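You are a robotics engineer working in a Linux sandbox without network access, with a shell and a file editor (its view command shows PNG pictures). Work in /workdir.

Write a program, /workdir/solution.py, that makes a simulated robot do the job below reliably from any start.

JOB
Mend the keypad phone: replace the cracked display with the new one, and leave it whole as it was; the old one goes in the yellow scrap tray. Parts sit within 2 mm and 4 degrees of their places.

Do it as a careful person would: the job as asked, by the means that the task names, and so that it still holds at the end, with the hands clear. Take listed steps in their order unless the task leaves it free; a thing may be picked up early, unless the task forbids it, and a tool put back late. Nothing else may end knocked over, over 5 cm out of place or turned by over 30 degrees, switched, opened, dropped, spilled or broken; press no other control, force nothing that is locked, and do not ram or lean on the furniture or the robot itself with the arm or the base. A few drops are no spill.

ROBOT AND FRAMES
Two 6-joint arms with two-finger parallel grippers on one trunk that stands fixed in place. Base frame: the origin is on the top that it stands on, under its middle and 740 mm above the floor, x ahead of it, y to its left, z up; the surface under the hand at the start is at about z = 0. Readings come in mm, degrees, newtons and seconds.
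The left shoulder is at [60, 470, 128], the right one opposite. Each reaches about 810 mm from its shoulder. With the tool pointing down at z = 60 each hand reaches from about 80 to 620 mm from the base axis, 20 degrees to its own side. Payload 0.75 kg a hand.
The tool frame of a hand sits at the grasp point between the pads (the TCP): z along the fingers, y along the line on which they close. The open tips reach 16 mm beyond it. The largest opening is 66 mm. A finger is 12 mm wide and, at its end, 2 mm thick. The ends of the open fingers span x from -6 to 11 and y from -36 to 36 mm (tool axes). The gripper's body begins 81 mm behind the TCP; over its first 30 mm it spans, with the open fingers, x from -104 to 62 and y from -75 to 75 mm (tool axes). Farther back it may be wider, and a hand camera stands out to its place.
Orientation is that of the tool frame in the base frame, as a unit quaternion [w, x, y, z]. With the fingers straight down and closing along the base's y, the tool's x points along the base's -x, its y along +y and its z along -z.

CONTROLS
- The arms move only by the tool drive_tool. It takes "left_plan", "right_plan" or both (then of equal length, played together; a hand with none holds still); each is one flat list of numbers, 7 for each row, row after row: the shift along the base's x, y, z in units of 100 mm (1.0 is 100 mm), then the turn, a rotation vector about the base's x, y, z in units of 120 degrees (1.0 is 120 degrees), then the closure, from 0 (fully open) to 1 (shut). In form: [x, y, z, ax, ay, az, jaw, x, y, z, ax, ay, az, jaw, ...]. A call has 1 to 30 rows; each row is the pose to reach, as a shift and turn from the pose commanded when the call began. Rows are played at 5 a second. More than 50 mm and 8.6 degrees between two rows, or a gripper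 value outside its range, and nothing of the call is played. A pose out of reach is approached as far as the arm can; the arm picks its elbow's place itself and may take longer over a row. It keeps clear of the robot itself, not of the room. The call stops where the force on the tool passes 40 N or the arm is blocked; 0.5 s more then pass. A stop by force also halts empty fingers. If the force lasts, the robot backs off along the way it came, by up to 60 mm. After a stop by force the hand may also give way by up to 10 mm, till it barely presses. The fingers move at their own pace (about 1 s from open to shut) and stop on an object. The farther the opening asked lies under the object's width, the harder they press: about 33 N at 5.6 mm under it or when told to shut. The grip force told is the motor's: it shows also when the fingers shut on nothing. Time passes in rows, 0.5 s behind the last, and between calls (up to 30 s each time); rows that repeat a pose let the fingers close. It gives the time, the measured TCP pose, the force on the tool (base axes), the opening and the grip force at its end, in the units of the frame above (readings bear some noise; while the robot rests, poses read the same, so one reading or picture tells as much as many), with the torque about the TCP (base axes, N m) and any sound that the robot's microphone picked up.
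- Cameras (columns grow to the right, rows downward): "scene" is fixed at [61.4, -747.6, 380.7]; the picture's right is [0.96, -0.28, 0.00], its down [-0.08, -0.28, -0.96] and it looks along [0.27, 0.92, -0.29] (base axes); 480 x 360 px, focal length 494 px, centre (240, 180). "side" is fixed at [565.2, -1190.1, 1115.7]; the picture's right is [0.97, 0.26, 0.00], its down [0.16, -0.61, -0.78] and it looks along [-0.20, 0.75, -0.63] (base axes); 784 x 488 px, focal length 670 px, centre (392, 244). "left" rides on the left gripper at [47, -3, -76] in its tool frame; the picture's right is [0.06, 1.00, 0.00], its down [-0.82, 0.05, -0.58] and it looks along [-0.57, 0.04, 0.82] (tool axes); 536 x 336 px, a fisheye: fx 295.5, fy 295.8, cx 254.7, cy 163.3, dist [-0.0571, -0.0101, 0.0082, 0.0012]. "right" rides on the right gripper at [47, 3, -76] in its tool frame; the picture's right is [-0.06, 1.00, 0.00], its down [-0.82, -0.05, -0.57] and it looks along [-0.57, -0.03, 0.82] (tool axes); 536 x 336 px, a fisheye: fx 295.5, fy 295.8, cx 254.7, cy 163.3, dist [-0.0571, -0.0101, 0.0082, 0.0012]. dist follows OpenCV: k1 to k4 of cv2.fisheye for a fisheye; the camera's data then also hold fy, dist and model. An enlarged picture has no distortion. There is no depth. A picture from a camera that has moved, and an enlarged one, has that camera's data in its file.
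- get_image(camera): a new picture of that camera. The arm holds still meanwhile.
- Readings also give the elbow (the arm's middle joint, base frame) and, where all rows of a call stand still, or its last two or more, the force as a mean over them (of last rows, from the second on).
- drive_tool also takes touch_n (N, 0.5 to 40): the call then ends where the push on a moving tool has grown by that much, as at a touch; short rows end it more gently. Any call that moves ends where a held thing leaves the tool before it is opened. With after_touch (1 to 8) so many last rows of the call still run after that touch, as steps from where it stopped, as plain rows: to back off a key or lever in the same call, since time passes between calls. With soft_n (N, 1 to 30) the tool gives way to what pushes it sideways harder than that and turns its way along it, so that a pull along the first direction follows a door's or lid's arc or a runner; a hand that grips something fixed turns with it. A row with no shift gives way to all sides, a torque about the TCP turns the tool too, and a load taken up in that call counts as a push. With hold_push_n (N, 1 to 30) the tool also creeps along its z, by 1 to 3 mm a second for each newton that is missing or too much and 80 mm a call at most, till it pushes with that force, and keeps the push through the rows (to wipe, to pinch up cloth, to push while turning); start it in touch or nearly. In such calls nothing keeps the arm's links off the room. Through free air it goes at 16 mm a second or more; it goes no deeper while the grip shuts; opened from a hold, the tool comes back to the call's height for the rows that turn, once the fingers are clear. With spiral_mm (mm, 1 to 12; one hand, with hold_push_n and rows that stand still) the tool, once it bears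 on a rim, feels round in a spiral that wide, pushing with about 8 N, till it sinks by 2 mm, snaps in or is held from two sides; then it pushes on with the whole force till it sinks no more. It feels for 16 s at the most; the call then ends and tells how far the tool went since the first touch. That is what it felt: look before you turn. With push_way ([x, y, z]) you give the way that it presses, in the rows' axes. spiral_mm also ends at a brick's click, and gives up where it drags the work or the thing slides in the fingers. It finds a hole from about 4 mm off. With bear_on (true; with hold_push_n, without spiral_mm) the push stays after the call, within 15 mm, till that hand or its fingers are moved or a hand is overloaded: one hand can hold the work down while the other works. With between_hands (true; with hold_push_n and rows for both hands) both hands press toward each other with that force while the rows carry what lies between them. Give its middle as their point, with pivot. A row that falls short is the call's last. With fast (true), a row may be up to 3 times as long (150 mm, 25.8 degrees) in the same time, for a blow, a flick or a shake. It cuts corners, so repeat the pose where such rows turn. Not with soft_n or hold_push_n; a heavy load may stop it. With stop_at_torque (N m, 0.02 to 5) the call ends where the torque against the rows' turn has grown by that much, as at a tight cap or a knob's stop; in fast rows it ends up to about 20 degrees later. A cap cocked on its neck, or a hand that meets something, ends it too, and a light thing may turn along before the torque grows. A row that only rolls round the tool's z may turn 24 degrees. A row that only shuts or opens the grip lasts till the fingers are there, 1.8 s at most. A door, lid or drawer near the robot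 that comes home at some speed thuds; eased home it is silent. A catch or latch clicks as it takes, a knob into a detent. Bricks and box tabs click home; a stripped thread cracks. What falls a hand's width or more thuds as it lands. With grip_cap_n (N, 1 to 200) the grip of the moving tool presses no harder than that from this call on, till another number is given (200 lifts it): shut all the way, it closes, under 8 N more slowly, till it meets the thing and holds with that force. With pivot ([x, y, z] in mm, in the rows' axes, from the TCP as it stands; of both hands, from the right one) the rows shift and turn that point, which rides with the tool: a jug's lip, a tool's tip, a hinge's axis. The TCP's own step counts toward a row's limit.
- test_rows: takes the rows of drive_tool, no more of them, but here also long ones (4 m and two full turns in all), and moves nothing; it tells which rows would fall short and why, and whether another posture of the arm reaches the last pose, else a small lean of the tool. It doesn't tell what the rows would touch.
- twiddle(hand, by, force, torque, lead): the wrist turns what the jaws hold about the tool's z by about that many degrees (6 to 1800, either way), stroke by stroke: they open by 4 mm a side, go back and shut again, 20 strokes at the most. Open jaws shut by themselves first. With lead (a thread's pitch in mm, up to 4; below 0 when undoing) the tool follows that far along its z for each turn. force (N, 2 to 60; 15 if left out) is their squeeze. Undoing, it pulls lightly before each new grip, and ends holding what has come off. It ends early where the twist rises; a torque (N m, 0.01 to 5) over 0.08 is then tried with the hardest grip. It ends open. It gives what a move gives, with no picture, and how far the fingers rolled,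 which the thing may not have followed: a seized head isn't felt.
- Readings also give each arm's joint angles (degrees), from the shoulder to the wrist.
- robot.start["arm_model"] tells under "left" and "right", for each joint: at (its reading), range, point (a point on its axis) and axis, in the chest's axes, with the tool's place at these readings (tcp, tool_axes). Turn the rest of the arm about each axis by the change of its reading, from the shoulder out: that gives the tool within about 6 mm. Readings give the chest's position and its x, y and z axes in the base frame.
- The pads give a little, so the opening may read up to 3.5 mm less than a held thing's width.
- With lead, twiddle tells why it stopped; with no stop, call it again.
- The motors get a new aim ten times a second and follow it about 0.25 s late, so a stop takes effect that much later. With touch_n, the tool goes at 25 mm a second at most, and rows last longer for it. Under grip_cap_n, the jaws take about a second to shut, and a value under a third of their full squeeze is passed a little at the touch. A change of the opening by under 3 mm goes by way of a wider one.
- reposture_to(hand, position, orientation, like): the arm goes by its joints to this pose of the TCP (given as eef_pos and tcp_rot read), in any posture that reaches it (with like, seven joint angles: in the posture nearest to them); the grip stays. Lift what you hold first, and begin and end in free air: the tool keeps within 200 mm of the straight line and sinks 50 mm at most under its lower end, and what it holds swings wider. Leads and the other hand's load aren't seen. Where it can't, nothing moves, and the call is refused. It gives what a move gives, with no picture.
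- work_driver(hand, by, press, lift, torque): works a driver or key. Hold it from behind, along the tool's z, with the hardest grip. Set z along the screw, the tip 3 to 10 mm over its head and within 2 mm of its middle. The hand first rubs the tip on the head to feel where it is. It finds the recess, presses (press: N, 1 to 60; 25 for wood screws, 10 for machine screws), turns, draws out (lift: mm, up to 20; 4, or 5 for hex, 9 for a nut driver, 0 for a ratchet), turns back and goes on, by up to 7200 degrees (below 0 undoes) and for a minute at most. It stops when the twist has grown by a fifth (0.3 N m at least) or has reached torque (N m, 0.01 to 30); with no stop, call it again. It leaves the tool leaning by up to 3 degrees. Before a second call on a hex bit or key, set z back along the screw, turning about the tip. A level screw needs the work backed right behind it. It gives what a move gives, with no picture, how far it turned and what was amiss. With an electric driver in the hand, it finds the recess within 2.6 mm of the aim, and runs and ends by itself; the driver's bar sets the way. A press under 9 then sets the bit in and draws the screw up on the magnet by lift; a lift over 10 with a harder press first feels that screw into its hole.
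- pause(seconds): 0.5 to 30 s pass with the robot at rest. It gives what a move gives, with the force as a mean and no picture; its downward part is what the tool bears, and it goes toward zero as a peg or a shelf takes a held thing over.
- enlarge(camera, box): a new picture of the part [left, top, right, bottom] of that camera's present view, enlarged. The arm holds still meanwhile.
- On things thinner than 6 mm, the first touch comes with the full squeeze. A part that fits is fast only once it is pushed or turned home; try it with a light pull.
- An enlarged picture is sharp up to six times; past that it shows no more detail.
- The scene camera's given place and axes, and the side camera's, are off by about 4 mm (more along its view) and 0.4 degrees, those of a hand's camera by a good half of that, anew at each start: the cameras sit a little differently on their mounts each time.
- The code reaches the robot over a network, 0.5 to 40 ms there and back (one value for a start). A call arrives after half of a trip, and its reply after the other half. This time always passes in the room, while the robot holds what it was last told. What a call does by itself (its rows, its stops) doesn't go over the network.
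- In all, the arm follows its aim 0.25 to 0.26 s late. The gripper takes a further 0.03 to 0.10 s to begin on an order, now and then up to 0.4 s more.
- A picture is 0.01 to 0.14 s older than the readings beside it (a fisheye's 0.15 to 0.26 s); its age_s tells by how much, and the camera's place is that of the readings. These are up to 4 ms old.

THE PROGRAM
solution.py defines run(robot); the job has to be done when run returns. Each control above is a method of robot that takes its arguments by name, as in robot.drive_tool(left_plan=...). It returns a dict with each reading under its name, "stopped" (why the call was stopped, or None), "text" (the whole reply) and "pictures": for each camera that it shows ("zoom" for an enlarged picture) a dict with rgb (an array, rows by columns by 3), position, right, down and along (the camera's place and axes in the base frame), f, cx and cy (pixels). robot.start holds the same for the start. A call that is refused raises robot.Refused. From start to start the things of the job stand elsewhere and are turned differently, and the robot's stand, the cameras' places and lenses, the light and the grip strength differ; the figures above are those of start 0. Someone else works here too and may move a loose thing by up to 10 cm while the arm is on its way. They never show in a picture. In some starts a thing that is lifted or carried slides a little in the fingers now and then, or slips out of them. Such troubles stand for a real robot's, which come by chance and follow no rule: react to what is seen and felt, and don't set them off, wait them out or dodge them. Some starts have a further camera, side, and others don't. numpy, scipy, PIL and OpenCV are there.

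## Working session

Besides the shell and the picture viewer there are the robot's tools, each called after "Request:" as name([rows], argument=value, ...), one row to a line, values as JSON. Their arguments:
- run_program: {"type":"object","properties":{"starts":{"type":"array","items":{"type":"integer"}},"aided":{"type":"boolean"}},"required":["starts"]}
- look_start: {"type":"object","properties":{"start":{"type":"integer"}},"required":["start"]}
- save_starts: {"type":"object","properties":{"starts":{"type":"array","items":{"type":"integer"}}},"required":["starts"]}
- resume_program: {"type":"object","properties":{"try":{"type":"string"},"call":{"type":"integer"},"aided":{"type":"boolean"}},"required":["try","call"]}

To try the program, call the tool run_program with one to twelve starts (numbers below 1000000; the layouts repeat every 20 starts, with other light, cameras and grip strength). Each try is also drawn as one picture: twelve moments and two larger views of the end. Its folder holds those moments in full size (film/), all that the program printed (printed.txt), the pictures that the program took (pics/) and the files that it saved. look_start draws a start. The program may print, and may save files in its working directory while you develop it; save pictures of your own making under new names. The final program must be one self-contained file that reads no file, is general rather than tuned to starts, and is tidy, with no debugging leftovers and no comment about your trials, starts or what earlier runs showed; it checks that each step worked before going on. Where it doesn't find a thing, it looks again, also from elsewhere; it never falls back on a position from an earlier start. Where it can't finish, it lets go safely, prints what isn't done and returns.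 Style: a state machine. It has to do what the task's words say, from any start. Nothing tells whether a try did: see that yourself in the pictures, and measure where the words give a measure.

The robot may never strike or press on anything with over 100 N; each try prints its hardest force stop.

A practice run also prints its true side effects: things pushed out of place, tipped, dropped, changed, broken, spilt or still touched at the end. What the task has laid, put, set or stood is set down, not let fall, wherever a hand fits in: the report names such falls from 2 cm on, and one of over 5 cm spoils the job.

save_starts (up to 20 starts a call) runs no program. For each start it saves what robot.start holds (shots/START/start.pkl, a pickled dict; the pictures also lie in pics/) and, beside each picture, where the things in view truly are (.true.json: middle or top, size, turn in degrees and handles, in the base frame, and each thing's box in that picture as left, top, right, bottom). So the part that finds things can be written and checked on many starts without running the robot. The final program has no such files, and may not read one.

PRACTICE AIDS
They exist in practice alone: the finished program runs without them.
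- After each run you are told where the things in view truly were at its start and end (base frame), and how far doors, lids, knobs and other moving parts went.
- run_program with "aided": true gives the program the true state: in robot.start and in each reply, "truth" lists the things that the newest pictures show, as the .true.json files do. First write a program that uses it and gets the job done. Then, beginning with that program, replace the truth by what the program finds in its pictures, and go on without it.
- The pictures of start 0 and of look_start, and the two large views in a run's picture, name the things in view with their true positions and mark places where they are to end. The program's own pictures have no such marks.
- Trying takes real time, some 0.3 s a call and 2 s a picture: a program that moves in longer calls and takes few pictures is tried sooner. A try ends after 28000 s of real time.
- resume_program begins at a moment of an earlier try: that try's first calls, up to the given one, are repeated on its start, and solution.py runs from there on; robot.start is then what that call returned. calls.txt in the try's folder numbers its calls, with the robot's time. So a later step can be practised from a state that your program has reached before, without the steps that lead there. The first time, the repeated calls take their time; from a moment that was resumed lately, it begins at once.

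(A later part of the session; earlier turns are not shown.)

```bash
cd /workdir && ls && cat build.sh && wc -l src/*.py dev/*.py && cat src/a_geom.py src/b_vision.py
```

```text
build.sh
dev
pics
runs
shots
solution.py
src
start0
v
#!/bin/bash
cd /workdir
cat src/a_geom.py src/b_vision.py src/bb_shapes.py src/c_arm.py src/d_job.py > solution.py
if [ "$1" != final ]; then
  echo "VERBOSE=True; STATES='make_room find_jig find_goal find_part pick lay fit_in push press check recover give_up withdraw'.split()" >> solution.py
  cat dev/dbg.py >> solution.py
fi
python -c "import ast;ast.parse(open('solution.py').read())" && wc -l solution.py
   78 src/a_geom.py
  265 src/b_vision.py
  104 src/bb_shapes.py
  185 src/c_arm.py
  412 src/d_job.py
   10 dev/an1.py
   13 dev/an2.py
   15 dev/an3.py
   10 dev/an4.py
   82 dev/ba.py
   51 dev/ba1.py
   48 dev/ba2.py
   38 dev/ba3.py
   14 dev/ba_run.py
   67 dev/base0.py
   68 dev/dbg.py
   18 dev/ev1.py
   33 dev/exp1.py
   33 dev/exp2.py
   14 dev/exp3.py
   62 dev/lib.py
   16 dev/mont.py
   13 dev/summ.py
   90 dev/vis0.py
 1739 total
import re

import cv2
import numpy as np
from scipy.ndimage import gaussian_filter1d
from scipy.spatial.transform import Rotation


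# ---------------------------------------------------------------------------
# Poses: 4 x 4 matrices, millimetres and degrees
# ---------------------------------------------------------------------------

def turn(vector):
    return Rotation.from_rotvec(np.array(vector, float), degrees=True).as_matrix()


def pose(place=(0, 0, 0), axes=None):
    matrix = np.eye(4)
    matrix[:3, 3] = place
    if axes is not None:
        matrix[:3, :3] = axes
    return matrix


def flat(x=0.0, y=0.0, z=0.0, yaw=0.0):
    return pose((x, y, z), turn((0, 0, yaw)))


def inverse(matrix):
    return pose(-matrix[:3, :3].T @ matrix[:3, 3], matrix[:3, :3].T)


def apply(matrix, points):
    return np.asarray(points, float) @ matrix[:3, :3].T + matrix[:3, 3]


def nudge(matrix, step):
    """The pose moved by a shift and a turn in its own axes."""
    return matrix @ pose(step[:3], turn(step[3:]))


def offset(start, end):
    """The shift and turn, in the axes of start, that lead to end."""
    change = inverse(start) @ end
    return np.r_[change[:3, 3], Rotation.from_matrix(change[:3, :3]).as_rotvec(degrees=True)]


def gap(start, end):
    """The shift and turn, in the outer axes, that lead from start to end."""
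    spin = Rotation.from_matrix(end[:3, :3] @ start[:3, :3].T).as_rotvec(degrees=True)
    return np.r_[end[:3, 3] - start[:3, 3], spin]


def moved(matrix, step):
    """The pose moved by a shift and a turn in the outer axes."""
    return pose(matrix[:3, 3] + step[:3], turn(step[3:]) @ matrix[:3, :3])


def raised(matrix, height):
    return pose((0, 0, height)) @ matrix


def yaw_of(matrix):
    return np.degrees(np.arctan2(matrix[1, 0] - matrix[0, 1], matrix[0, 0] + matrix[1, 1]))


def tilt_of(matrix):
    return np.degrees(np.arccos(np.clip(matrix[2, 2], -1, 1)))


def wrap(angle, period=360.0):
    return (angle + period / 2) % period - period / 2


def size(vector):
    return float(np.linalg.norm(vector))


# ---------------------------------------------------------------------------
# Pictures, and the fitting of edge models to them
# ---------------------------------------------------------------------------

class Picture:
    """A picture with its lens, and the pixels that something nearer covers."""

    def __init__(self, data):
        self.rgb = np.asarray(data["rgb"], np.float32)
        self.focal = np.array([data["f"], data.get("fy", data["f"])], float)
        self.centre = np.array([data["cx"], data["cy"]], float) - 0.5
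        self.bend = np.array(data["dist"], float) if data.get("model") == "fisheye" else None
        axes = np.array([data["right"], data["down"], data["along"]], float).T
        self.camera = pose(data["position"], Rotation.from_matrix(axes).as_matrix())
        self.covered = np.zeros(self.rgb.shape[:2], np.uint8)
        self.gradients = {}

    def project(self, points):
        """The pixels of points given in the camera's frame."""
        if self.bend is None:
            return points[..., :2] / np.maximum(points[..., 2:], 1.0) * self.focal + self.centre
        radius = np.maximum(np.linalg.norm(points[..., :2], axis=-1, keepdims=True), 1e-9)
        angle = np.minimum(np.arctan2(radius, points[..., 2:]), 1.4)
        angle = angle * np.polyval(np.r_[self.bend[::-1], 1.0], angle ** 2)
        return points[..., :2] / radius * angle * self.focal + self.centre

    def shows(self, pixels):
        rows, columns = self.covered.shape
        u, v = pixels[..., 0], pixels[..., 1]
        inside = (u > 3) & (u < columns - 4) & (v > 3) & (v < rows - 4)
        free = self.covered[np.clip(v, 0, rows - 1).astype(int), np.clip(u, 0, columns - 1).astype(int)] == 0
        return inside & free

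    def cover(self, bodies, grow):
        """Marks convex bodies, each a set of points in the camera's frame, as covering."""
        for body in bodies:
            hull = cv2.convexHull(np.clip(self.project(body), -2e4, 2e4).astype(np.int32))
            cv2.fillConvexPoly(self.covered, hull, 1)
        self.covered = cv2.dilate(self.covered, np.ones((2 * grow + 1,) * 2, np.uint8))

    def gradient(self, blur):
        if blur not in self.gradients:
            self.gradients[blur] = gradient(self.rgb, blur)
        return self.gradients[blur]

    def sample(self, pixels):
        pixels = pixels.astype(np.float32)
        return cv2.remap(self.rgb, pixels[..., 0], pixels[..., 1], cv2.INTER_LINEAR,
                         borderMode=cv2.BORDER_REPLICATE)


def gradient(image, blur):
    smooth = cv2.GaussianBlur(image, (0, 0), blur)
    return [cv2.Sobel(smooth, cv2.CV_32F, *order, scale=blur / 8) for order in ((1, 0), (0, 1))]


class Edges:
    """Points on a thing's edges, with the colour step expected from outside to inside (zero: any).

    A point of a standing wall has a foot; seen from outside, the wall's outline is at that foot.
    """

    FIELDS = ("points", "along", "outward", "foot", "bevel", "step")

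    def __init__(self, points, along, outward, step, foot=None, bevel=0.0):
        self.points = np.array(points, float)
        count = len(self.points)
        self.along = np.broadcast_to(np.array(along, float), (count, 3))
        self.outward = np.broadcast_to(np.array(outward, float), (count, 3))
        self.foot = np.broadcast_to(self.points[:, 2] if foot is None else foot, count)
        self.bevel = np.broadcast_to(bevel, count)
        self.step = np.broadcast_to(np.array(step, float), (count, 3))

    def __add__(self, other):
        return Edges(**{key: np.concatenate([getattr(self, key), getattr(other, key)])
                        for key in self.FIELDS})

    def where(self, keep):
        return Edges(**{key: getattr(self, key)[keep] for key in self.FIELDS})

    def thinned(self, count):
        return self.where(slice(None, None, max(1, len(self.points) // count)))

    def placed(self, matrix):
        axes = matrix[:3, :3].T
        return Edges(apply(matrix, self.points), self.along @ axes, self.outward @ axes,
                     self.step, self.foot + matrix[2, 3], self.bevel)

    def seen_from(self, eye):
        points = self.points - self.outward * self.bevel[:, None]
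        facing = ((eye - self.points) * self.outward).sum(1) > 0
        points[:, 2] = np.where(facing, self.foot + self.bevel, points[:, 2] - self.bevel)
        return points


def line(start, end, outward, step, spacing=1.5, **wall):
    start, end = np.array(start, float), np.array(end, float)
    count = max(2, int(size(end - start) / spacing) + 1)
    return Edges(np.linspace(start, end, count), (end - start) / size(end - start), outward, step, **wall)


def arc(centre, radius, step, angles=(0, 360), spacing=1.5, **wall):
    count = max(2, int(np.radians(angles[1] - angles[0]) * radius / spacing))
    angle = np.radians(angles[0] + (np.arange(count) + 0.5) / count * (angles[1] - angles[0]))
    outward = np.c_[np.cos(angle), np.sin(angle), 0 * angle]
    return Edges(centre + radius * outward, np.cross((0, 0, 1), outward), outward, step, **wall)


def rectangle(xs, ys, z, step, corner=0.0, spacing=1.5, **wall):
    (x0, x1), (y0, y1), trim = xs, ys, max(corner, 0.8)
    edges = (line((x0, y0 + trim, z), (x0, y1 - trim, z), (-1, 0, 0), step, spacing, **wall)
             + line((x1, y0 + trim, z), (x1, y1 - trim, z), (1, 0, 0), step, spacing, **wall)
             + line((x0 + trim, y0, z), (x1 - trim, y0, z), (0, -1, 0), step, spacing, **wall)
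             + line((x0 + trim, y1, z), (x1 - trim, y1, z), (0, 1, 0), step, spacing, **wall))
    if corner > 2:
        centres = [(x1 - corner, y1 - corner), (x0 + corner, y1 - corner),
                   (x0 + corner, y0 + corner), (x1 - corner, y0 + corner)]
        for k, centre in enumerate(centres):
            edges += arc((*centre, z), corner, step, (90 * k, 90 * k + 90), spacing, **wall)
    return edges


def behind(eye, points, low, high):
    """Which points the box hides from the eye; all in the box's frame."""
    way = points - eye
    way[np.abs(way) < 1e-9] = 1e-9
    near, far = (low - eye) / way, (high - eye) / way
    enter, leave = np.minimum(near, far).max(1), np.maximum(near, far).min(1)
    return (enter < leave) & (enter < 1) & (leave > 0)


def trace(picture, edges, seen):
    """Where the edges of a thing at the pose seen (in the camera's frame) fall in the picture."""
    points = edges.seen_from(inverse(seen)[:3, 3])
    local = apply(seen, points)
    pixels = picture.project(local)
    along = picture.project(apply(seen, points + 0.1 * edges.along)) - pixels
    normals = np.c_[along[:, 1], -along[:, 0]] / np.maximum(np.linalg.norm(along, axis=1), 1e-9)[:, None]
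    outward = picture.project(apply(seen, points + 0.1 * edges.outward)) - pixels
    normals *= np.where((outward * normals).sum(1) < 0, -1, 1)[:, None]
    pixels = pixels + normals * (edges.bevel * picture.focal[0] / np.maximum(local[:, 2], 1.0))[:, None]
    return points, pixels, normals


def find_steps(picture, pixels, normals, steps, reach):
    """For each pixel: how far along its normal the colour step lies, and how steep it is."""
    run = np.arange(-reach - 1, reach + 1.01, 0.5)
    middle = pixels[:, None] + run[None, :, None] * normals[:, None]
    aside = normals[:, None, ::-1] * (-1.5, 1.5)
    colours = sum(picture.sample(middle + k * aside) for k in (-1, 0, 1)) / 3
    change = -2 * gaussian_filter1d(colours, 2, axis=1, order=1, mode="nearest")
    slope = np.where(steps.any(1)[:, None], (change * steps[:, None]).sum(2), np.linalg.norm(change, axis=2))
    peaks = (slope[:, 1:-1] >= slope[:, :-2]) & (slope[:, 1:-1] > slope[:, 2:])
    worth = np.sqrt(np.maximum(slope[:, 1:-1], 0)) * peaks * np.exp(-0.7 * (run[1:-1] / reach) ** 2)
    row, best = np.arange(len(pixels)), worth.argmax(1) + 1
    before, peak, after = slope[row, best - 1], slope[row, best], slope[row, best + 1]
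    fraction = np.clip(0.5 * (before - after) / np.minimum(before - 2 * peak + after, -1e-6), -1, 1)
    return run[best] + 0.5 * fraction, peak * peaks[row, best - 1]


class Fit:
    """A thing's pose in the camera's frame, with the points of its edges that were in view and found."""

    def __init__(self, seen, visible, hits):
        self.seen, self.visible, self.hits = seen, visible, hits
        self.found = int(hits.sum())
        self.share = self.found / max(int(visible.sum()), 1)


def fit(picture, edges, seen, prior, sigma, reaches=(8, 5, 3, 2)):
    """Refines the pose seen; sigma is the trust in the prior pose, along and about the thing's axes."""
    faint, noise = 1.5, 0.7
    trust = np.diag(1.0 / np.array(sigma, float) ** 2)
    for reach in reaches:
        points, pixels, normals = trace(picture, edges, seen)
        visible = picture.shows(pixels)
        distance, steepness = find_steps(picture, pixels, normals, edges.step, reach)
        usable = visible & (steepness > faint)
        slopes = np.array([((picture.project(apply(nudge(seen, 0.01 * unit), points))
                             - picture.project(apply(seen, points))) * normals).sum(1) * 100
                           for unit in np.eye(6)]).T
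        drift, change = offset(prior, seen), np.zeros(6)
        for width in (reach, reach / 2, reach / 3, reach / 4, reach / 4):
            rest = distance - slopes @ change
            weight = usable * np.minimum(steepness / (4 * faint), 1) / (1 + (rest / width) ** 2) ** 2 / noise ** 2
            knowledge = slopes.T @ (weight[:, None] * slopes) + trust
            change = np.linalg.solve(knowledge, slopes.T @ (weight * distance) - trust @ drift)
        seen = nudge(seen, change)
    return Fit(seen, visible, usable & (np.abs(distance - slopes @ change) < 0.8))


def agreement(across, down, normals, steps):
    """From -1 to 1: how well colour gradients agree with edges of these outward normals and steps."""
    inward = -(across * normals[..., :1] + down * normals[..., 1:2])
    signed = (inward * steps).sum(-1) / (np.hypot((across * steps).sum(-1), (down * steps).sum(-1)) + 4.0)
    loose = np.linalg.norm(inward, axis=-1) / (np.sqrt((across ** 2 + down ** 2).sum(-1)) + 4.0)
    return np.where(steps.any(-1), signed * np.abs(signed), 1.2 * loose ** 4 - 0.2)


def scan(picture, edges, starts, blur):
    """How well the edges match the picture at each of the poses, which lie near one another."""
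    across, down = picture.gradient(blur)
    points, _, normals = trace(picture, edges, starts[len(starts) // 2])
    pixels = picture.project(points @ starts[:, :3, :3].transpose(0, 2, 1) + starts[:, None, :3, 3])
    u = np.clip(pixels[..., 0] + 0.5, 0, across.shape[1] - 1).astype(int)
    v = np.clip(pixels[..., 1] + 0.5, 0, across.shape[0] - 1).astype(int)
    return (agreement(across[v, u], down[v, u], normals, edges.step) * picture.shows(pixels)).sum(1)


def grid(seen, **spans):
    """The poses on a grid round seen; spans give (half width, step) along x, y, z or about rx, ry, rz."""
    runs = [np.arange(-round(spans[key][0] / spans[key][1]), round(spans[key][0] / spans[key][1]) + 1)
            * spans[key][1] if key in spans else [0.0] for key in ("x", "y", "z", "rx", "ry", "rz")]
    steps = np.stack(np.meshgrid(*runs, indexing="ij"), -1).reshape(-1, 6)
    changes = np.tile(np.eye(4), (len(steps), 1, 1))
    changes[:, :3, :3], changes[:, :3, 3] = turn(steps[:, 3:]), steps[:, :3]
    return seen @ changes


def search(picture, edges, seen, sigma, blur=2.5, **spans):
    """Scans a grid of poses round seen and refines the best of them."""
    starts = grid(seen, **spans)
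    best = starts[scan(picture, edges.thinned(110), starts, blur).argmax()]
    return fit(picture, edges, best, best, sigma, (2 * blur, 1.5 * blur, 3, 2))


def plan_view(picture, camera, centre, radius, cell):
    """The level plane through centre as seen from above (rows along y), and where the picture shows it."""
    run = np.arange(-radius, radius + cell / 2, cell)
    points = np.stack([*np.meshgrid(run, run), np.zeros((len(run),) * 2)], -1) + centre
    local = apply(inverse(camera), points)
    pixels = picture.project(local)
    return points, picture.sample(pixels), picture.shows(pixels) & (local[..., 2] > 20)


def hunt(picture, camera, edges, centre, radius, count):
    """The likeliest poses, at any yaw, of a thing that lies level within radius of centre."""
    cell, edges = 1.5, edges.thinned(70)
    top, margin = np.median(edges.points[:, 2]), int(np.abs(edges.points).max() * 1.5 / cell) + 8
    points, view, shown = plan_view(picture, camera, centre + (0, 0, top), radius + margin * cell, cell)
    across, down = gradient(view, 1.0)
    eye, span, responses = camera[:3, 3] - centre, len(view) - 2 * margin, {}
    best, best_yaw = np.full((span, span), -np.inf, np.float32), np.zeros((span, span))
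    for yaw in range(0, 360, 4):
        turned = edges.placed(flat(yaw=yaw))
        spots = turned.seen_from(eye)
        spots = eye + (spots - eye) * ((eye[2] - top) / (eye[2] - spots[:, 2:]))
        score = np.zeros((span, span), np.float32)
        for spot, outward, step in zip(spots, turned.outward, turned.step):
            key = (*step, round(np.degrees(np.arctan2(outward[1], outward[0])) / 20) % 18)
            if key not in responses:
                response = agreement(across, down, turn((0, 0, 20 * key[3]))[:2, 0], step) * shown
                responses[key] = cv2.dilate(response.astype(np.float32), np.ones((3, 3), np.uint8))
            u, v = np.clip(np.round(spot[:2] / cell), -margin, margin).astype(int) + margin
            score += responses[key][v:v + span, u:u + span]
        best_yaw[score > best] = yaw
        best = np.maximum(best, score)
    poses = []
    for _ in range(count):
        v, u = np.unravel_index(best.argmax(), best.shape)
        poses.append(flat(*points[v + margin, u + margin, :2], centre[2], best_yaw[v, u]))
        cv2.circle(best, (int(u), int(v)), 5, -1e9, -1)
    return poses
```

```bash
cd /workdir && cat src/bb_shapes.py src/c_arm.py
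```

```text
# ---------------------------------------------------------------------------
# The things of the job. Each frame lies in the middle of the thing's underside,
# with y toward the phone's camera end.
# ---------------------------------------------------------------------------

ANY, LIGHT, DARK = (0, 0, 0), (1, 0, 0), (0, 0, -1)
RED, GREEN, WARM, COOL = (1, -1, 0), (0, 1, -1), (1, 0, -1), (-1, 0, 1)


class Shape:
    """A thing's edges and the boxes that it fills; for a part also its seat on the jig and its grip.

    The grip is the place of the fingertips along y and z; rim is the height of the seat's guides;
    mark is the colour step that tells the thing from its twin.
    """

    def __init__(self, name, edges, boxes, seat=None, grip=None, rim=0.0, mark=None):
        self.name, self.edges, self.seat, self.grip, self.rim, self.mark = name, edges, seat, grip, rim, mark
        self.boxes = np.array(boxes, float)
        self.low, self.high = self.boxes[:, 0].min(0), self.boxes[:, 1].max(0)
        self.width = self.high[0] - self.low[0]

    def corners(self, matrix):
        return apply(matrix, [(x, y, z) for x in (self.low[0], self.high[0])
                              for y in (self.low[1], self.high[1]) for z in (self.low[2], self.high[2])])

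    def hides(self, eye, points, margin):
        return np.any([behind(eye, points, low - margin, high + margin) for low, high in self.boxes], 0)


def box(half_width, ys, zs):
    return (-half_width, ys[0], zs[0]), (half_width, ys[1], zs[1])


def make_jig():
    plate = rectangle((-42, 42), (-81.8, 81.8), 6.3, DARK, 7, 2.5, foot=0.3, bevel=1.0)
    arrow = np.array([(10.2, 78.9, 6.3), (-10.2, 78.9, 6.3), (0, 64.7, 6.3)])
    edges = plate.where(plate.outward[:, 1] < 0.5)
    for start, end in zip(arrow, np.roll(arrow, -1, 0)):
        way = (end - start) / size(end - start)
        edges += line(start + 1.5 * way, end - 1.5 * way, np.cross(way, (0, 0, 1)), WARM)
    for x in (1, -1):
        for y in (1, -1):
            edges += (line((28.35 * x, 50 * y, 24), (28.35 * x, 59.5 * y, 24), (x, 0, 0), LIGHT, 1.3)
                      + line((18 * x, 60.3 * y, 24), (27.5 * x, 60.3 * y, 24), (0, y, 0), LIGHT, 1.3)
                      + line((26.3 * x, 49.05 * y, 24), (27.7 * x, 49.05 * y, 24), (0, -y, 0), LIGHT, 0.6))
    return Shape("jig", edges, [box(24, (-56, 56), (20, 22)), box(28.4, (49, 60.3), (6, 20)),
                                box(28.4, (-60.3, -49), (6, 20))])


def make_display(name, dot):
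    tab = rectangle((-11, 11), (-22, -14.05), 4, WARM, spacing=1.2)
    edges = (rectangle((-17.5, 17.5), (-22, 22), 4, ANY, 1.5, foot=1.6) + tab.where(tab.outward[:, 1] > -0.5)
             + arc((-9, 14, 4), 5, dot, spacing=1.0))
    return Shape(name, edges, [box(17.5, (-22, 22), (0, 4))], flat(0, 26, 22), (0, 1.0), 1.7, dot)


def make_board():
    edges = (rectangle((-20.4, 20.4), (-49.9, 49.9), 1.2, GREEN, 1.9, foot=0)
             + rectangle((-11.7, 11.7), (20.05, 41.75), 5.9, LIGHT)
             + arc((0, 30.9, 6.2), 3.95, (-1, 0, 0), spacing=1.3))
    return Shape("circuit board", edges, [box(20.5, (-50, 50), (0, 1.2)), box(11.7, (20, 42), (0, 6))],
                 flat(0, 0, 26), (-12, -1.5), 3.0)


def make_frame():
    edges = (rectangle((-20.4, 20.4), (-32, 32), 1.3, ANY, 1.9, foot=0)
             + rectangle((-7, 7), (27.1, 31.7), 4.4, WARM, spacing=1.0))
    return Shape("battery frame", edges, [box(20.5, (-32, 32), (0, 1.3)), box(19.8, (-30, 27), (0, 4.2))],
                 flat(0, -17.6, 27.2), (5, 1.0), 1.8)


def make_battery():
    band = rectangle((-17, 17), (19.85, 25.8), 5, COOL, 1.0, 1.3)
    edges = (rectangle((-17, 17), (-25.8, 19.85), 5, LIGHT, 1.5)
             + band.where((band.outward[:, 1] > -0.5) & (np.abs(band.points[:, 0]) > 7)))
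    return Shape("battery", edges, [box(17, (-26, 26), (0, 5))], flat(0, -19.6, 28.6), (0, 3.3), 2.8)


def make_stack(board, frame, battery):
    """The circuit board with the frame and the battery on it."""
    on_frame, on_battery = (inverse(board.seat) @ part.seat for part in (frame, battery))
    edges = (board.edges.where(board.edges.points[:, 1] > 16) + battery.edges.placed(on_battery)
             + frame.edges.where(frame.edges.step.any(1)).placed(on_frame))
    boxes = [*board.boxes, *apply(on_frame, frame.boxes), *apply(on_battery, battery.boxes)]
    return Shape("board with frame and battery", edges, boxes, board.seat, board.grip, board.rim)


def make_cover():
    edges = (rectangle((-24.05, 24.05), (-56.05, 56.05), 13.9, RED, 7.5, 2, foot=0.5, bevel=0.75)
             + arc((0, 30.9, 13.9), 6.05, (-1, 1, 0), spacing=1.3))
    return Shape("battery cover", edges, [box(24, (-56, 56), (0, 14))], flat(0, 0, 22), (0, 5.5), 6.5)


JIG, COVER = make_jig(), make_cover()
BOARD, FRAME, BATTERY = make_board(), make_frame(), make_battery()
STACK = make_stack(BOARD, FRAME, BATTERY)
OLD, NEW = make_display("cracked display", RED), make_display("new display", (-1, 1, 0))
KEYPAD = Shape("keypad", rectangle((-17.5, 17.5), (-22.9, 22.9), 4, LIGHT, 2.5, foot=2.5),
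               [box(17.5, (-23, 23), (0, 4))], flat(0, -25, 22), (0, 1.0))
TRAY = Shape("scrap tray", rectangle((-50, 50), (-65, 65), 24, WARM, 12, 3, foot=0, bevel=1.0),
             [box(50, (-65, 65), (0, 4))])


# ---------------------------------------------------------------------------
# One arm: its joints, their friction, and the camera on its hand
# ---------------------------------------------------------------------------

JOINTS = [0, 1, 3, 4, 5, 6]
OPENING = 66.0
TIP = np.array([4.2, 0.0, 16.0])
NEAR_VIEW, WIDE_VIEW = (105, 0, 405, 300), (70, 0, 440, 336)


class Trouble(Exception):
    """Something that keeps the present step from being finished."""


def hand(x, y, z):
    """The tool's pose with its fingertips at this point, closing along x, the camera toward +y."""
    return pose((x, y, z), [[0, 1, 0], [1, 0, 0], [0, 0, -1]]) @ pose(-TIP)


def finger_edges(opening):
    sides = []
    for side in (1, -1):
        def at(x, y, z):
            return x, side * (opening / 2 + y), z
        sides.append(line(at(8.0, 0, 16), at(0.5, 0, 16), (0, 0, 1), DARK, 1.0)
                     + line(at(-2.5, 0.26, 12), at(-19.0, 5.0, -34), (-1, 0, 0), DARK, 2.0)
                     + line(at(9.3, 3.4, 12.5), at(14.4, 14.05, -12), (1, 0, 0), DARK, 1.8))
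    return sides[0] + sides[1]


def finger_bodies(opening):
    corners = np.array([(9.3, 0, 16), (-1.1, 0, 16), (8.6, 2, 16), (-23, 6.1, -45),
                        (-23, 120, -45), (19, 120, -33), (18.8, 23.2, -33)])
    return [(corners + (0, opening / 2, 0)) * (1, side, 1) for side in (1, -1)]


class Arm:
    """Drives the joints so that they come to rest where they are wanted, despite their friction.

    A joint that moved last in the direction s rests at its aim + sag - s * slack; both are learnt
    from every move through free air.
    """

    def __init__(self, robot, side):
        self.robot, self.side = robot, side
        model, chest = robot.start["arm_model"][side], np.array(robot.start["chest position"], float)
        self.zero = np.array(model["at"], float)[JOINTS]
        self.limits = np.array(model["range"], float)[JOINTS]
        self.pivots = np.array(model["point"], float)[JOINTS] + chest
        self.axes = np.array(model["axis"], float)[JOINTS]
        self.axes /= np.linalg.norm(self.axes, axis=1)[:, None]
        self.home = pose(model["tcp"] + chest, Rotation.from_matrix(np.array(model["tool_axes"]).T).as_matrix())
        self.sounds = []
        self.take(robot.start)
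        self.aim, self.jaw = self.q.copy(), 0.0
        self.friction = np.c_[np.zeros(6), (0.32, 0.78, 0.3, 0.08, 0.04, 0.35)]
        self.doubt = np.tile(np.diag((1.0, 0.01)), (6, 1, 1))
        self.mount = inverse(self.read) @ Picture(robot.start["pictures"][side]).camera
        self.error = np.zeros(6)

    def take(self, reply):
        w, x, y, z = reply[self.side + "_tcp_rot"]
        self.read = pose(reply[self.side + "_eef_pos"], Rotation.from_quat((x, y, z, w)).as_matrix())
        self.q = self.joints_for(self.read, np.array(reply[self.side + "_joint angles"], float)[JOINTS])[0]
        self.force = np.array(reply[self.side + "_contact_force"], float)
        self.opening = float(reply[self.side + "_gripper_width"])
        self.stopped = reply.get("stopped")
        for heard in re.findall(r"heard:(.*)", reply.get("text", "")):
            self.sounds += re.findall(r"[a-z]+", heard)

    @property
    def tool(self):
        """Where the tool is believed to be: the reading, corrected by what the camera last saw."""
        return moved(self.read, self.error)

    @property
    def camera(self):
        return self.tool @ self.mount

    def forward(self, q):
        chain, axes, pivots = np.eye(4), [], []
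        for axis, pivot, spin in zip(self.axes, self.pivots, turn(self.axes * (q - self.zero)[:, None])):
            axes.append(chain[:3, :3] @ axis)
            pivots.append(apply(chain, pivot))
            chain = chain @ pose(pivot - spin @ pivot, spin)
        tool = chain @ self.home
        return tool, np.c_[np.radians(np.cross(axes, tool[:3, 3] - pivots)), axes].T

    def joints_for(self, target, q):
        """The joints nearest q that give the tool this reading, and whether they are in reach."""
        q = np.array(q, float)
        for _ in range(40):
            tool, slopes = self.forward(q)
            miss = gap(tool, target)
            if np.abs(miss).max() < 1e-3:
                inside = np.all(q > self.limits[:, 0] + 3) and np.all(q < self.limits[:, 1] - 3)
                return q, bool(inside and q[2] > 22)
            step = np.linalg.solve(slopes.T @ slopes + 1e-4 * np.eye(6), slopes.T @ miss)
            q += step * min(1.0, 15 / np.abs(step).max())
        return q, False

    def reaches(self, target):
        return self.joints_for(moved(target, -self.error), self.q)[1]

    def play(self, aims, **options):
        """Plays joint aims as rows, dividing steps too long for one; tells whether all were played."""
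        fine, last = [], self.aim
        for aim in aims:
            step = gap(self.forward(last)[0], self.forward(aim)[0])
            count = int(max(size(step[:3]) / 42, size(step[3:]) / 7.5)) + 1
            fine += list(np.linspace(last, aim, count + 1)[1:])
            last = aim
        for first in range(0, len(fine), 30):
            start = self.forward(self.aim)[0]
            rows = [np.r_[gap(start, self.forward(aim)[0]) / ([100] * 3 + [120] * 3), self.jaw]
                    for aim in fine[first:first + 30]]
            self.take(self.robot.drive_tool(**{self.side + "_plan": np.concatenate(rows).tolist()}, **options))
            self.aim = fine[first + len(rows) - 1]
            if self.stopped:
                self.aim = self.q - self.friction[:, 0]
                self.doubt[:, 0, 0] = 1.0
                return False
        return True

    def learn(self, directions):
        for joint in np.flatnonzero(directions):
            row, doubt = np.array([1.0, -directions[joint]]), self.doubt[joint] + np.diag((0.001, 0.0001))
            gain = doubt @ row / (row @ doubt @ row + 0.04)
            self.friction[joint] += gain * (self.q[joint] - self.aim[joint] - row @ self.friction[joint])
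            self.doubt[joint] = doubt - np.outer(gain, row @ doubt)
        self.friction[:, 1] = np.maximum(self.friction[:, 1], 0)

    def go(self, *targets, pace=25.0, free=True, **options):
        """Moves the tool straight from target to target, pace mm a row, and slowly at the end."""
        path, here, travel = [self.q], self.read, 0.0
        for target in targets:
            goal = moved(target, -self.error)
            step = gap(here, goal)
            length = max(size(step[:3]), 4 * size(step[3:]), 1e-6)
            easing = [left for left in (12.0, 6.0, 3.0, 1.5, 0.5)
                      if left < min(length / 2, pace) and target is targets[-1]] + [0.0]
            count = int((length - easing[0]) / pace) + 1
            for mark in np.r_[np.linspace(0, length - easing[0], count + 1)[1:], length - np.array(easing[1:])]:
                q, reached = self.joints_for(moved(here, step * mark / length), path[-1])
                if not reached:
                    raise Trouble("a place is out of the arm's reach")
                path.append(q)
            here, travel = goal, travel + length
        sag, slack = self.friction.T
        aims, anchor, directions = [], path[0], np.zeros(6)
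        for q in path[1:]:
            going = np.abs(q - anchor) > 0.07
            directions = np.where(going, np.sign(q - anchor), directions)
            anchor = np.where(going, q, anchor)
            aims.append(q - sag + directions * slack)
        done = self.play(aims + aims[-1:] * 2, **options)
        if done and free:
            self.doubt[:, 0, 0] += (travel / 400) ** 2
            self.learn(directions * ((self.q - path[0]) * directions > 0.3))
        return done

    def rest(self):
        """Sets the aim where the joints stand, so that they press no longer."""
        self.play([self.q - self.friction[:, 0]] * 2)

    def set_jaw(self, opening, **options):
        self.jaw = float(np.clip(1 - opening / OPENING, 0, 1))
        self.play([self.aim] * 3, **options)

    def photo(self, view=NEAR_VIEW, fingers=True):
        """An enlarged picture from the hand, with the fingers marked as covering."""
        picture = Picture(self.robot.enlarge(camera=self.side, box=list(view))["pictures"]["zoom"])
        if fingers:
            picture.cover([apply(inverse(self.mount), body) for body in finger_bodies(self.opening)], 3)
        return picture

    def find_mount(self):
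        """Finds where the camera truly sits on the hand, from the outline of the fingers."""
        result = search(self.photo((100, 30, 410, 336), False), finger_edges(self.opening), inverse(self.mount),
                        (5, 5, 5, 0.3, 0.3, 0.3), x=(9, 1), y=(9, 1), z=(10, 2))
        if result.share > 0.6:
            self.mount = inverse(result.seen)
        return result.share > 0.6
```

```bash
cd /workdir && cat src/d_job.py
```

```text
# ---------------------------------------------------------------------------
# What is known of the bench
# ---------------------------------------------------------------------------

LOOKOUTS = [(300, 290, 190), (270, 160, 190), (300, 420, 190), (190, 330, 170), (400, 340, 170),
            (180, 190, 150), (380, 210, 150), (240, 50, 150)]


def tip_of(tool):
    return apply(tool, TIP)


def misfit(shape, place, goal):
    """How far the corners of a thing lie beside and above those of its goal, at the most."""
    miss = shape.corners(inverse(goal) @ place) - shape.corners(np.eye(4))
    return float(np.abs(miss[::2, :2]).max()), float(miss[::2, 2].max())


class Bench:
    """Keeps the poses of the things, and measures them and the hand with the hand's camera."""

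    def __init__(self, arm):
        self.arm = arm
        self.places = {}
        self.held, self.in_hand = None, None

    def seat_of(self, part):
        return self.places[JIG] @ part.seat

    def visible(self, shape, place):
        """The edges of a thing at this place that no other thing hides."""
        eye = self.arm.camera[:3, 3]
        points = apply(place, shape.edges.seen_from(apply(inverse(place), eye))) + (0, 0, 0.5)
        hidden = np.zeros(len(points), bool)
        for other, back in ((other, inverse(at)) for other, at in self.places.items()):
            if other is JIG or (other is not shape and (shape is JIG or other is self.held)):
                hidden |= other.hides(apply(back, eye), apply(back, points), np.array((0.6, 0.6, 0)))
        return shape.edges.where(~hidden) if (~hidden).sum() > 20 else shape.edges

    def measure(self, picture, shape, place, sigma, blur=2.5, **spans):
        """The fit of a thing near this place, with the pose that it gives; spans widen the search."""
        seen, edges = inverse(self.arm.camera) @ place, self.visible(shape, place)
        if spans:
            result = search(picture, edges, seen, sigma, blur, **spans)
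        else:
            result = fit(picture, edges, seen, seen, sigma)
        marked = result.visible & np.all(edges.step == (shape.mark or np.nan), axis=1)
        if result.hits[marked].sum() < 0.4 * marked.sum():
            result.found, result.share = 0, 0.0
        return result, self.arm.camera @ result.seen

    def look(self, view=NEAR_VIEW):
        """Takes a picture, and from it corrects the poses of the held part and of the hand."""
        arm, picture = self.arm, self.arm.photo(view)
        if self.held:
            result, place = self.measure(picture, self.held, arm.tool @ self.in_hand, (0.5, 3, 2, 3, 0.7, 0.7))
            if result.share < 0.7:
                result, place = self.measure(picture, self.held, arm.tool @ self.in_hand, (0.5, 3, 3, 4, 1, 1),
                                             y=(12, 0.75), z=(8, 1), rx=(24, 3))
            if result.share > 0.55:
                self.in_hand = inverse(arm.tool) @ place
            self.places[self.held] = arm.tool @ self.in_hand
        jig = self.places.get(JIG)
        if jig is not None and np.all(np.abs(tip_of(inverse(jig) @ arm.tool) - (0, 25, 0)) < (40, 70, 110)):
            result, _ = self.measure(picture, JIG, jig, (2, 2, 2, 0.7, 0.7, 0.7))
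            if result.share < 0.7:
                result, _ = self.measure(picture, JIG, jig, (3, 3, 3, 1, 1, 1), 3.5, x=(14, 1), y=(14, 1), rz=(3, 1))
            if result.share > 0.6 and result.found > 40:
                arm.error = gap(arm.read, jig @ inverse(result.seen) @ inverse(arm.mount))
                if self.held:
                    self.places[self.held] = arm.tool @ self.in_hand
        return picture

    def confirm(self, picture, shape):
        """Finds a thing again near its last place; tells whether it is there."""
        result, place = self.measure(picture, shape, self.places[shape], (4, 4, 3, 1.5, 1.5, 3))
        if result.share < 0.8:
            wide = self.measure(picture, shape, self.places[shape], (4, 4, 5, 3, 3, 3), 3.0,
                                x=(16, 1), y=(16, 1), z=(4, 4), rz=(10, 2.5))
            result, place = max((result, place), wide, key=lambda pair: pair[0].found)
        if result.share > 0.65 and result.found > 30:
            self.places[shape] = place
            return True
        return False

    def spot(self, picture, shape):
        """Looks for a thing anywhere on the table in this picture; tells whether it was found."""
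        camera = self.arm.camera
        centre = camera[:3, 3] + camera[:3, 2] * 0.75 * camera[2, 3] / -camera[2, 2]
        centre[2] = 0 if shape in (JIG, TRAY) else 10
        guesses = hunt(picture, camera, shape.edges, centre, 0.6 * camera[2, 3], 5)
        results = [self.measure(picture, shape, guess, (8, 8, 12, 1.5, 1.5, 4), 2.0,
                                x=(4, 1), y=(4, 1), z=(12, 4), rz=(4, 2)) for guess in guesses]
        result, place = max(results, key=lambda pair: pair[0].found)
        if result.share > 0.65 and result.found > 0.35 * len(shape.edges.points):
            self.places[shape] = flat(*place[:3, 3], yaw_of(place))
            return True
        return False

    def free_place(self, picture, part):
        """A place beside the jig where the table is bare and the hand can lay this part."""
        jig, camera = self.places[JIG], self.arm.camera
        points, view, shown = plan_view(picture, camera, jig[:3, 3] * (1, 1, 0), 210, 3.0)
        hue = cv2.GaussianBlur(view, (0, 0), 0.8)
        hue = hue / (hue.sum(-1, keepdims=True) + 1)
        local = apply(inverse(jig), points)
        table = np.median(hue[shown & (np.abs(local[..., :2]).max(-1) < 130)], axis=0)
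        taken = shown & (np.linalg.norm(hue - table, axis=-1) > 0.1)
        for shape, place in self.places.items():
            inside = apply(inverse(place), points)[..., :2]
            taken |= np.all((inside > shape.low[:2] - 4) & (inside < shape.high[:2] + 4), axis=-1)
        offers = []
        for x in (84, -84, 150, -150):
            for y in range(-20, 101, 20):
                place = jig @ flat(x, y)
                grasp = place @ hand(0, *part.grip)
                under = np.all(np.abs(local[..., :2] - (x, y)) < part.high[:2] + (13, 10), axis=-1)
                if place[0, 3] > 125 and self.arm.reaches(raised(moved(grasp, (8, -15, 0, 0, 0, 0)), 60)):
                    cost = (abs(x) + abs(y - 20) + 4 * max(160 - place[0, 3], 0)
                            + 100 * (1 - shown[under].mean()) + 20000 * taken[under].mean())
                    offers.append((cost, len(offers), place))
        if not offers or min(offers)[0] > 1000:
            raise Trouble("there is no free place for the " + part.name)
        return min(offers)[2]


# ---------------------------------------------------------------------------
# The job: a state machine that carries one part after another to its goal
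# ---------------------------------------------------------------------------

ASIDE, SCRAP, HOME = "be laid aside", "be put in the scrap tray", "be fitted"
CATCHES = (STACK, FRAME, COVER)
CLEAR_HEIGHT = 58.0


class Job:
    """Each state is a method that returns the next state."""

    def __init__(self, robot):
        self.robot, self.arm = robot, Arm(robot, "left")
        self.bench = Bench(self.arm)
        self.places = self.bench.places
        self.steps = [(COVER, ASIDE), (STACK, ASIDE), (OLD, SCRAP), (NEW, HOME), (STACK, HOME), (COVER, HOME)]
        self.goal, self.setbacks = None, 0

    def run(self):
        state = self.make_room
        while state:
            try:
                state = state()
            except (Trouble, self.robot.Refused) as trouble:
                print("Setback:", trouble)
                self.setbacks += 1
                state = self.give_up if state in (self.recover, self.make_room) or self.setbacks > 5 else self.recover

    @property
    def part(self):
        return self.steps[0][0]

    @property
    def purpose(self):
        return self.steps[0][1]

    # Moves

    def move(self, target, **options):
        done = self.arm.go(target, **options)
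        if self.bench.held and not self.grips(self.bench.held):
            lost, self.bench.held = self.bench.held, None
            raise Trouble("the %s left the fingers" % lost.name)
        if not done:
            raise Trouble("the arm was stopped: %s" % self.arm.stopped)

    def grips(self, part):
        return -3.6 < self.arm.opening - part.width < 1.0

    def travel(self, target, height=CLEAR_HEIGHT, pace=25.0):
        """Goes up, across with the fingertips no lower than this, and down to the target."""
        here = self.arm.tool
        if size((target - here)[:2, 3]) > 5:
            if tip_of(here)[2] < height - 3:
                self.move(raised(here, height - tip_of(here)[2]), pace=8, free=False)
            if tip_of(target)[2] < height - 3:
                self.move(raised(target, height - tip_of(target)[2]), pace=pace)
        self.move(target, pace=pace)

    def carry(self, goal, height):
        """Carries the held part low over the phone's inside, to this height above its goal."""
        part, in_hand = self.bench.held, self.bench.in_hand
        target = raised(goal, height) @ inverse(in_hand)
        droop = tip_of(target)[2] - part.corners(raised(goal, height))[:, 2].min()
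        self.travel(target, (41 if part is COVER else 37) + droop, 15)

    def sink(self, target):
        self.move(target, pace=4)
        return offset(target, self.arm.tool)

    def touch_down(self, target):
        """Goes down through the target until the hand stays behind, and tells where it rests."""
        for depth in (4, 7, 10):
            self.move(raised(target, -depth), pace=3, free=False)
            if (self.arm.tool - target)[2, 3] + depth > 3:
                break
        return offset(target, self.arm.tool)

    def view(self, shape):
        """Goes where the hand's camera has the thing in full view, and takes a picture."""
        place = self.places[shape]
        level = flat(*place[:3, 3], yaw_of(place))
        self.travel(level @ hand(0, shape.high[1] - 18, max(shape.high[2] + 32, CLEAR_HEIGHT - place[2, 3])))
        return self.bench.look()

    def seek(self, shape):
        """Looks for a thing from above: first where it last was, then from one lookout after another."""
        last = self.places.pop(shape, None)
        near = [] if last is None else [last[:3, 3] * (1, 1, 0) + (0, 100, 170)]
        for lookout in near + LOOKOUTS:
            if self.arm.reaches(hand(*lookout)):
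                self.travel(hand(*lookout), 100, 35)
                if self.bench.spot(self.bench.look(WIDE_VIEW), shape):
                    return
        raise Trouble("the %s was not found" % shape.name)

    def locate(self, shape):
        """Measures a thing from close by, seeking it first if it is not where it was."""
        for _ in range(5):
            if shape not in self.places:
                self.seek(shape)
            before = self.places[shape]
            if not self.bench.confirm(self.view(shape), shape):
                self.seek(shape)
            elif misfit(shape, self.places[shape], before)[0] < 8:
                return
        raise Trouble("the %s could not be measured" % shape.name)

    def release(self):
        part, self.bench.held = self.bench.held, None
        self.places[part] = self.arm.tool @ self.bench.in_hand
        self.arm.set_jaw(part.width + 9)
        self.move(raised(self.arm.tool, 25), pace=5, free=False)

    def is_fast(self):
        """Whether the last catch that was heard took, rather than let go."""
        return [sound for sound in self.arm.sounds if sound in ("pop", "snap")][-1:] != ["pop"]

    # States

    def make_room(self):
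        other = Arm(self.robot, "right")
        other.go(pose((250, -350, 250), other.read[:3, :3]), pace=35)
        return self.find_jig

    def find_jig(self):
        self.places.clear()
        self.arm.set_jaw(OPENING)
        for lookout in LOOKOUTS:
            self.travel(hand(*lookout), 100, 35)
            if self.arm.find_mount():
                break
        self.seek(JIG)
        self.places[COVER] = self.bench.seat_of(COVER)
        for _ in range(2):
            self.travel(self.places[JIG] @ hand(0, 62, 90))
            if not self.bench.confirm(self.arm.photo(), JIG):
                raise Trouble("the jig could not be measured")
            seen = inverse(self.arm.camera) @ self.places[JIG]
            self.places[JIG] = flat(*self.places[JIG][:2, 3], 0, yaw_of(self.places[JIG]))
            self.arm.error = gap(self.arm.read, self.places[JIG] @ inverse(seen) @ inverse(self.arm.mount))
            self.places[COVER] = self.bench.seat_of(COVER)
        self.places.update({part: self.bench.seat_of(part) for part in (STACK, OLD)})
        return self.find_goal

    def find_goal(self):
        if not self.steps:
            return self.withdraw
        if self.purpose == ASIDE:
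            self.arm.set_jaw(OPENING)
            self.travel(self.places[JIG] @ hand(0, 135, 190))
            self.goal = self.bench.free_place(self.bench.look((30, 0, 480, 336)), self.part)
        elif self.purpose == SCRAP:
            self.arm.set_jaw(OPENING)
            self.locate(TRAY)
            self.goal = flat(*self.places[TRAY][:2, 3], 4, yaw_of(self.places[JIG]))
        else:
            self.goal = self.bench.seat_of(self.part)
        return self.find_part

    def find_part(self):
        self.arm.set_jaw(OPENING)
        self.locate(self.part)
        return self.pick

    def pick(self):
        arm, bench, part = self.arm, self.bench, self.part
        arm.set_jaw(part.width + 9)
        self.travel(raised(self.places[part] @ hand(0, *part.grip), 15))
        if not bench.confirm(bench.look(), part):
            raise Trouble("the %s is no longer where it was" % part.name)
        place = self.places[part]
        grasp = place @ hand(0, *part.grip)
        on_shell = np.abs(apply(inverse(self.places[JIG]), place[:3, 3])[:2]).max() < 40
        floor = place[2, 3] if place[2, 3] < 7 else 22.0 if on_shell else 0.0
        to_floor = tip_of(grasp)[2] < floor + 1.5
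        if to_floor:
            grasp = raised(grasp, floor - tip_of(grasp)[2])
        for attempt in range(10):
            miss = self.touch_down(grasp) if to_floor else self.sink(grasp)
            if np.all(np.abs(miss[:3]) < np.array((3.0, 1.5, 1.5 if to_floor else 0.6)) + 0.1 * attempt):
                break
            self.move(raised(grasp, 12), pace=4, free=False)
        else:
            raise Trouble("the fingers did not get down beside the " + part.name)
        arm.set_jaw(0, grip_cap_n=25)
        if not self.grips(part):
            raise Trouble("the fingers did not close on the " + part.name)
        rough = inverse(arm.tool) @ place
        bench.held, bench.in_hand = part, pose(rough[:3, 3] * (1, 0, 1), inverse(hand(0, 0, 0))[:3, :3])
        self.move(raised(arm.tool, 20 if part is COVER else 14), pace=3, free=False)
        bench.look()
        return self.fit_in if self.purpose == HOME else self.lay

    def lay(self):
        self.carry(self.goal, 30)
        self.bench.look()
        target = self.goal @ inverse(self.bench.in_hand)
        self.move(raised(target, 10), pace=8)
        self.touch_down(target)
        self.release()
        return self.check

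    def fit_in(self):
        """Sets the part on its guides and, pressing lightly, slides it toward the seat until it sinks in."""
        bench, part = self.bench, self.part
        for _ in range(5):
            self.carry(self.goal, 18 if part is COVER else 9)
            bench.look()
            seated, trim = self.goal @ inverse(bench.in_hand), np.array((0, 0, part.rim - 3.0, 0, 0, 0))
            for _ in range(7):
                self.move(moved(seated, trim), pace=2, free=False)
                bench.look()
                beside, above = misfit(part, self.places[part], self.goal)
                if beside < 1.0 and above < 1.0:
                    return self.push
                miss = gap(self.goal, self.places[part])
                trim = np.clip(trim - 0.8 * miss * (1, 1, 0, 0, 0, 1), -4, 4)
                trim[2] = miss[2] - 4
        raise Trouble("the %s did not go into its seat" % part.name)

    def push(self):
        """Pushes straight down, harder and harder, until the catch takes, and lets go."""
        start = self.arm.tool
        for depth in (6, 10, 14):
            if self.part in CATCHES and not self.is_fast():
                self.move(raised(start, -depth), pace=3, free=False)
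        self.release()
        return self.check

    def press(self):
        """Presses the seated part home with shut fingers."""
        top = self.places[JIG] @ (COVER.seat @ hand(0, 0, 14) if self.part is COVER else BATTERY.seat @ hand(0, 0, 5))
        self.arm.set_jaw(0, grip_cap_n=10)
        self.travel(raised(top, 10))
        for depth in (5, 10, 16, 22):
            if not self.is_fast():
                self.move(raised(top, -depth), pace=3, free=False)
        self.move(raised(top, 25), pace=5, free=False)
        if not self.is_fast():
            raise Trouble("the catch of the %s did not take" % self.part.name)
        return self.check

    def check(self):
        part = self.part
        self.arm.set_jaw(OPENING)
        self.locate(part)
        beside, above = misfit(part, self.places[part], self.goal)
        if self.purpose == HOME and (beside > 1.2 or above > 1.3):
            raise Trouble("the %s does not lie in its seat" % part.name)
        if self.purpose == HOME and part in CATCHES and not self.is_fast():
            return self.press
        self.steps.pop(0)
        self.setbacks = 0
        return self.find_goal

    def recover(self):
        if self.bench.held:
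            self.put_down()
        self.arm.set_jaw(min(OPENING, self.part.width + 9) if tip_of(self.arm.tool)[2] < 45 else OPENING)
        self.arm.go(raised(self.arm.tool, max(CLEAR_HEIGHT - tip_of(self.arm.tool)[2], 5)), pace=5, free=False)
        return self.find_goal if JIG in self.places else self.find_jig

    def put_down(self):
        """Lowers the held part onto whatever is under it, and lets go."""
        lowest = self.bench.held.corners(self.arm.tool @ self.bench.in_hand)[:, 2].min()
        self.arm.go(raised(self.arm.tool, -lowest - 4), pace=3, free=False, touch_n=8)
        self.release()

    def give_up(self):
        for part, purpose in self.steps:
            print("Not done: the %s is still to %s." % (part.name, purpose))
        try:
            if self.bench.held:
                self.put_down()
            self.withdraw()
        except (Trouble, self.robot.Refused) as trouble:
            print("The hand could not be withdrawn:", trouble)

    def withdraw(self):
        self.arm.go(raised(self.arm.tool, max(150 - tip_of(self.arm.tool)[2], 5)), free=False)


def run(robot):
    Job(robot).run()
```

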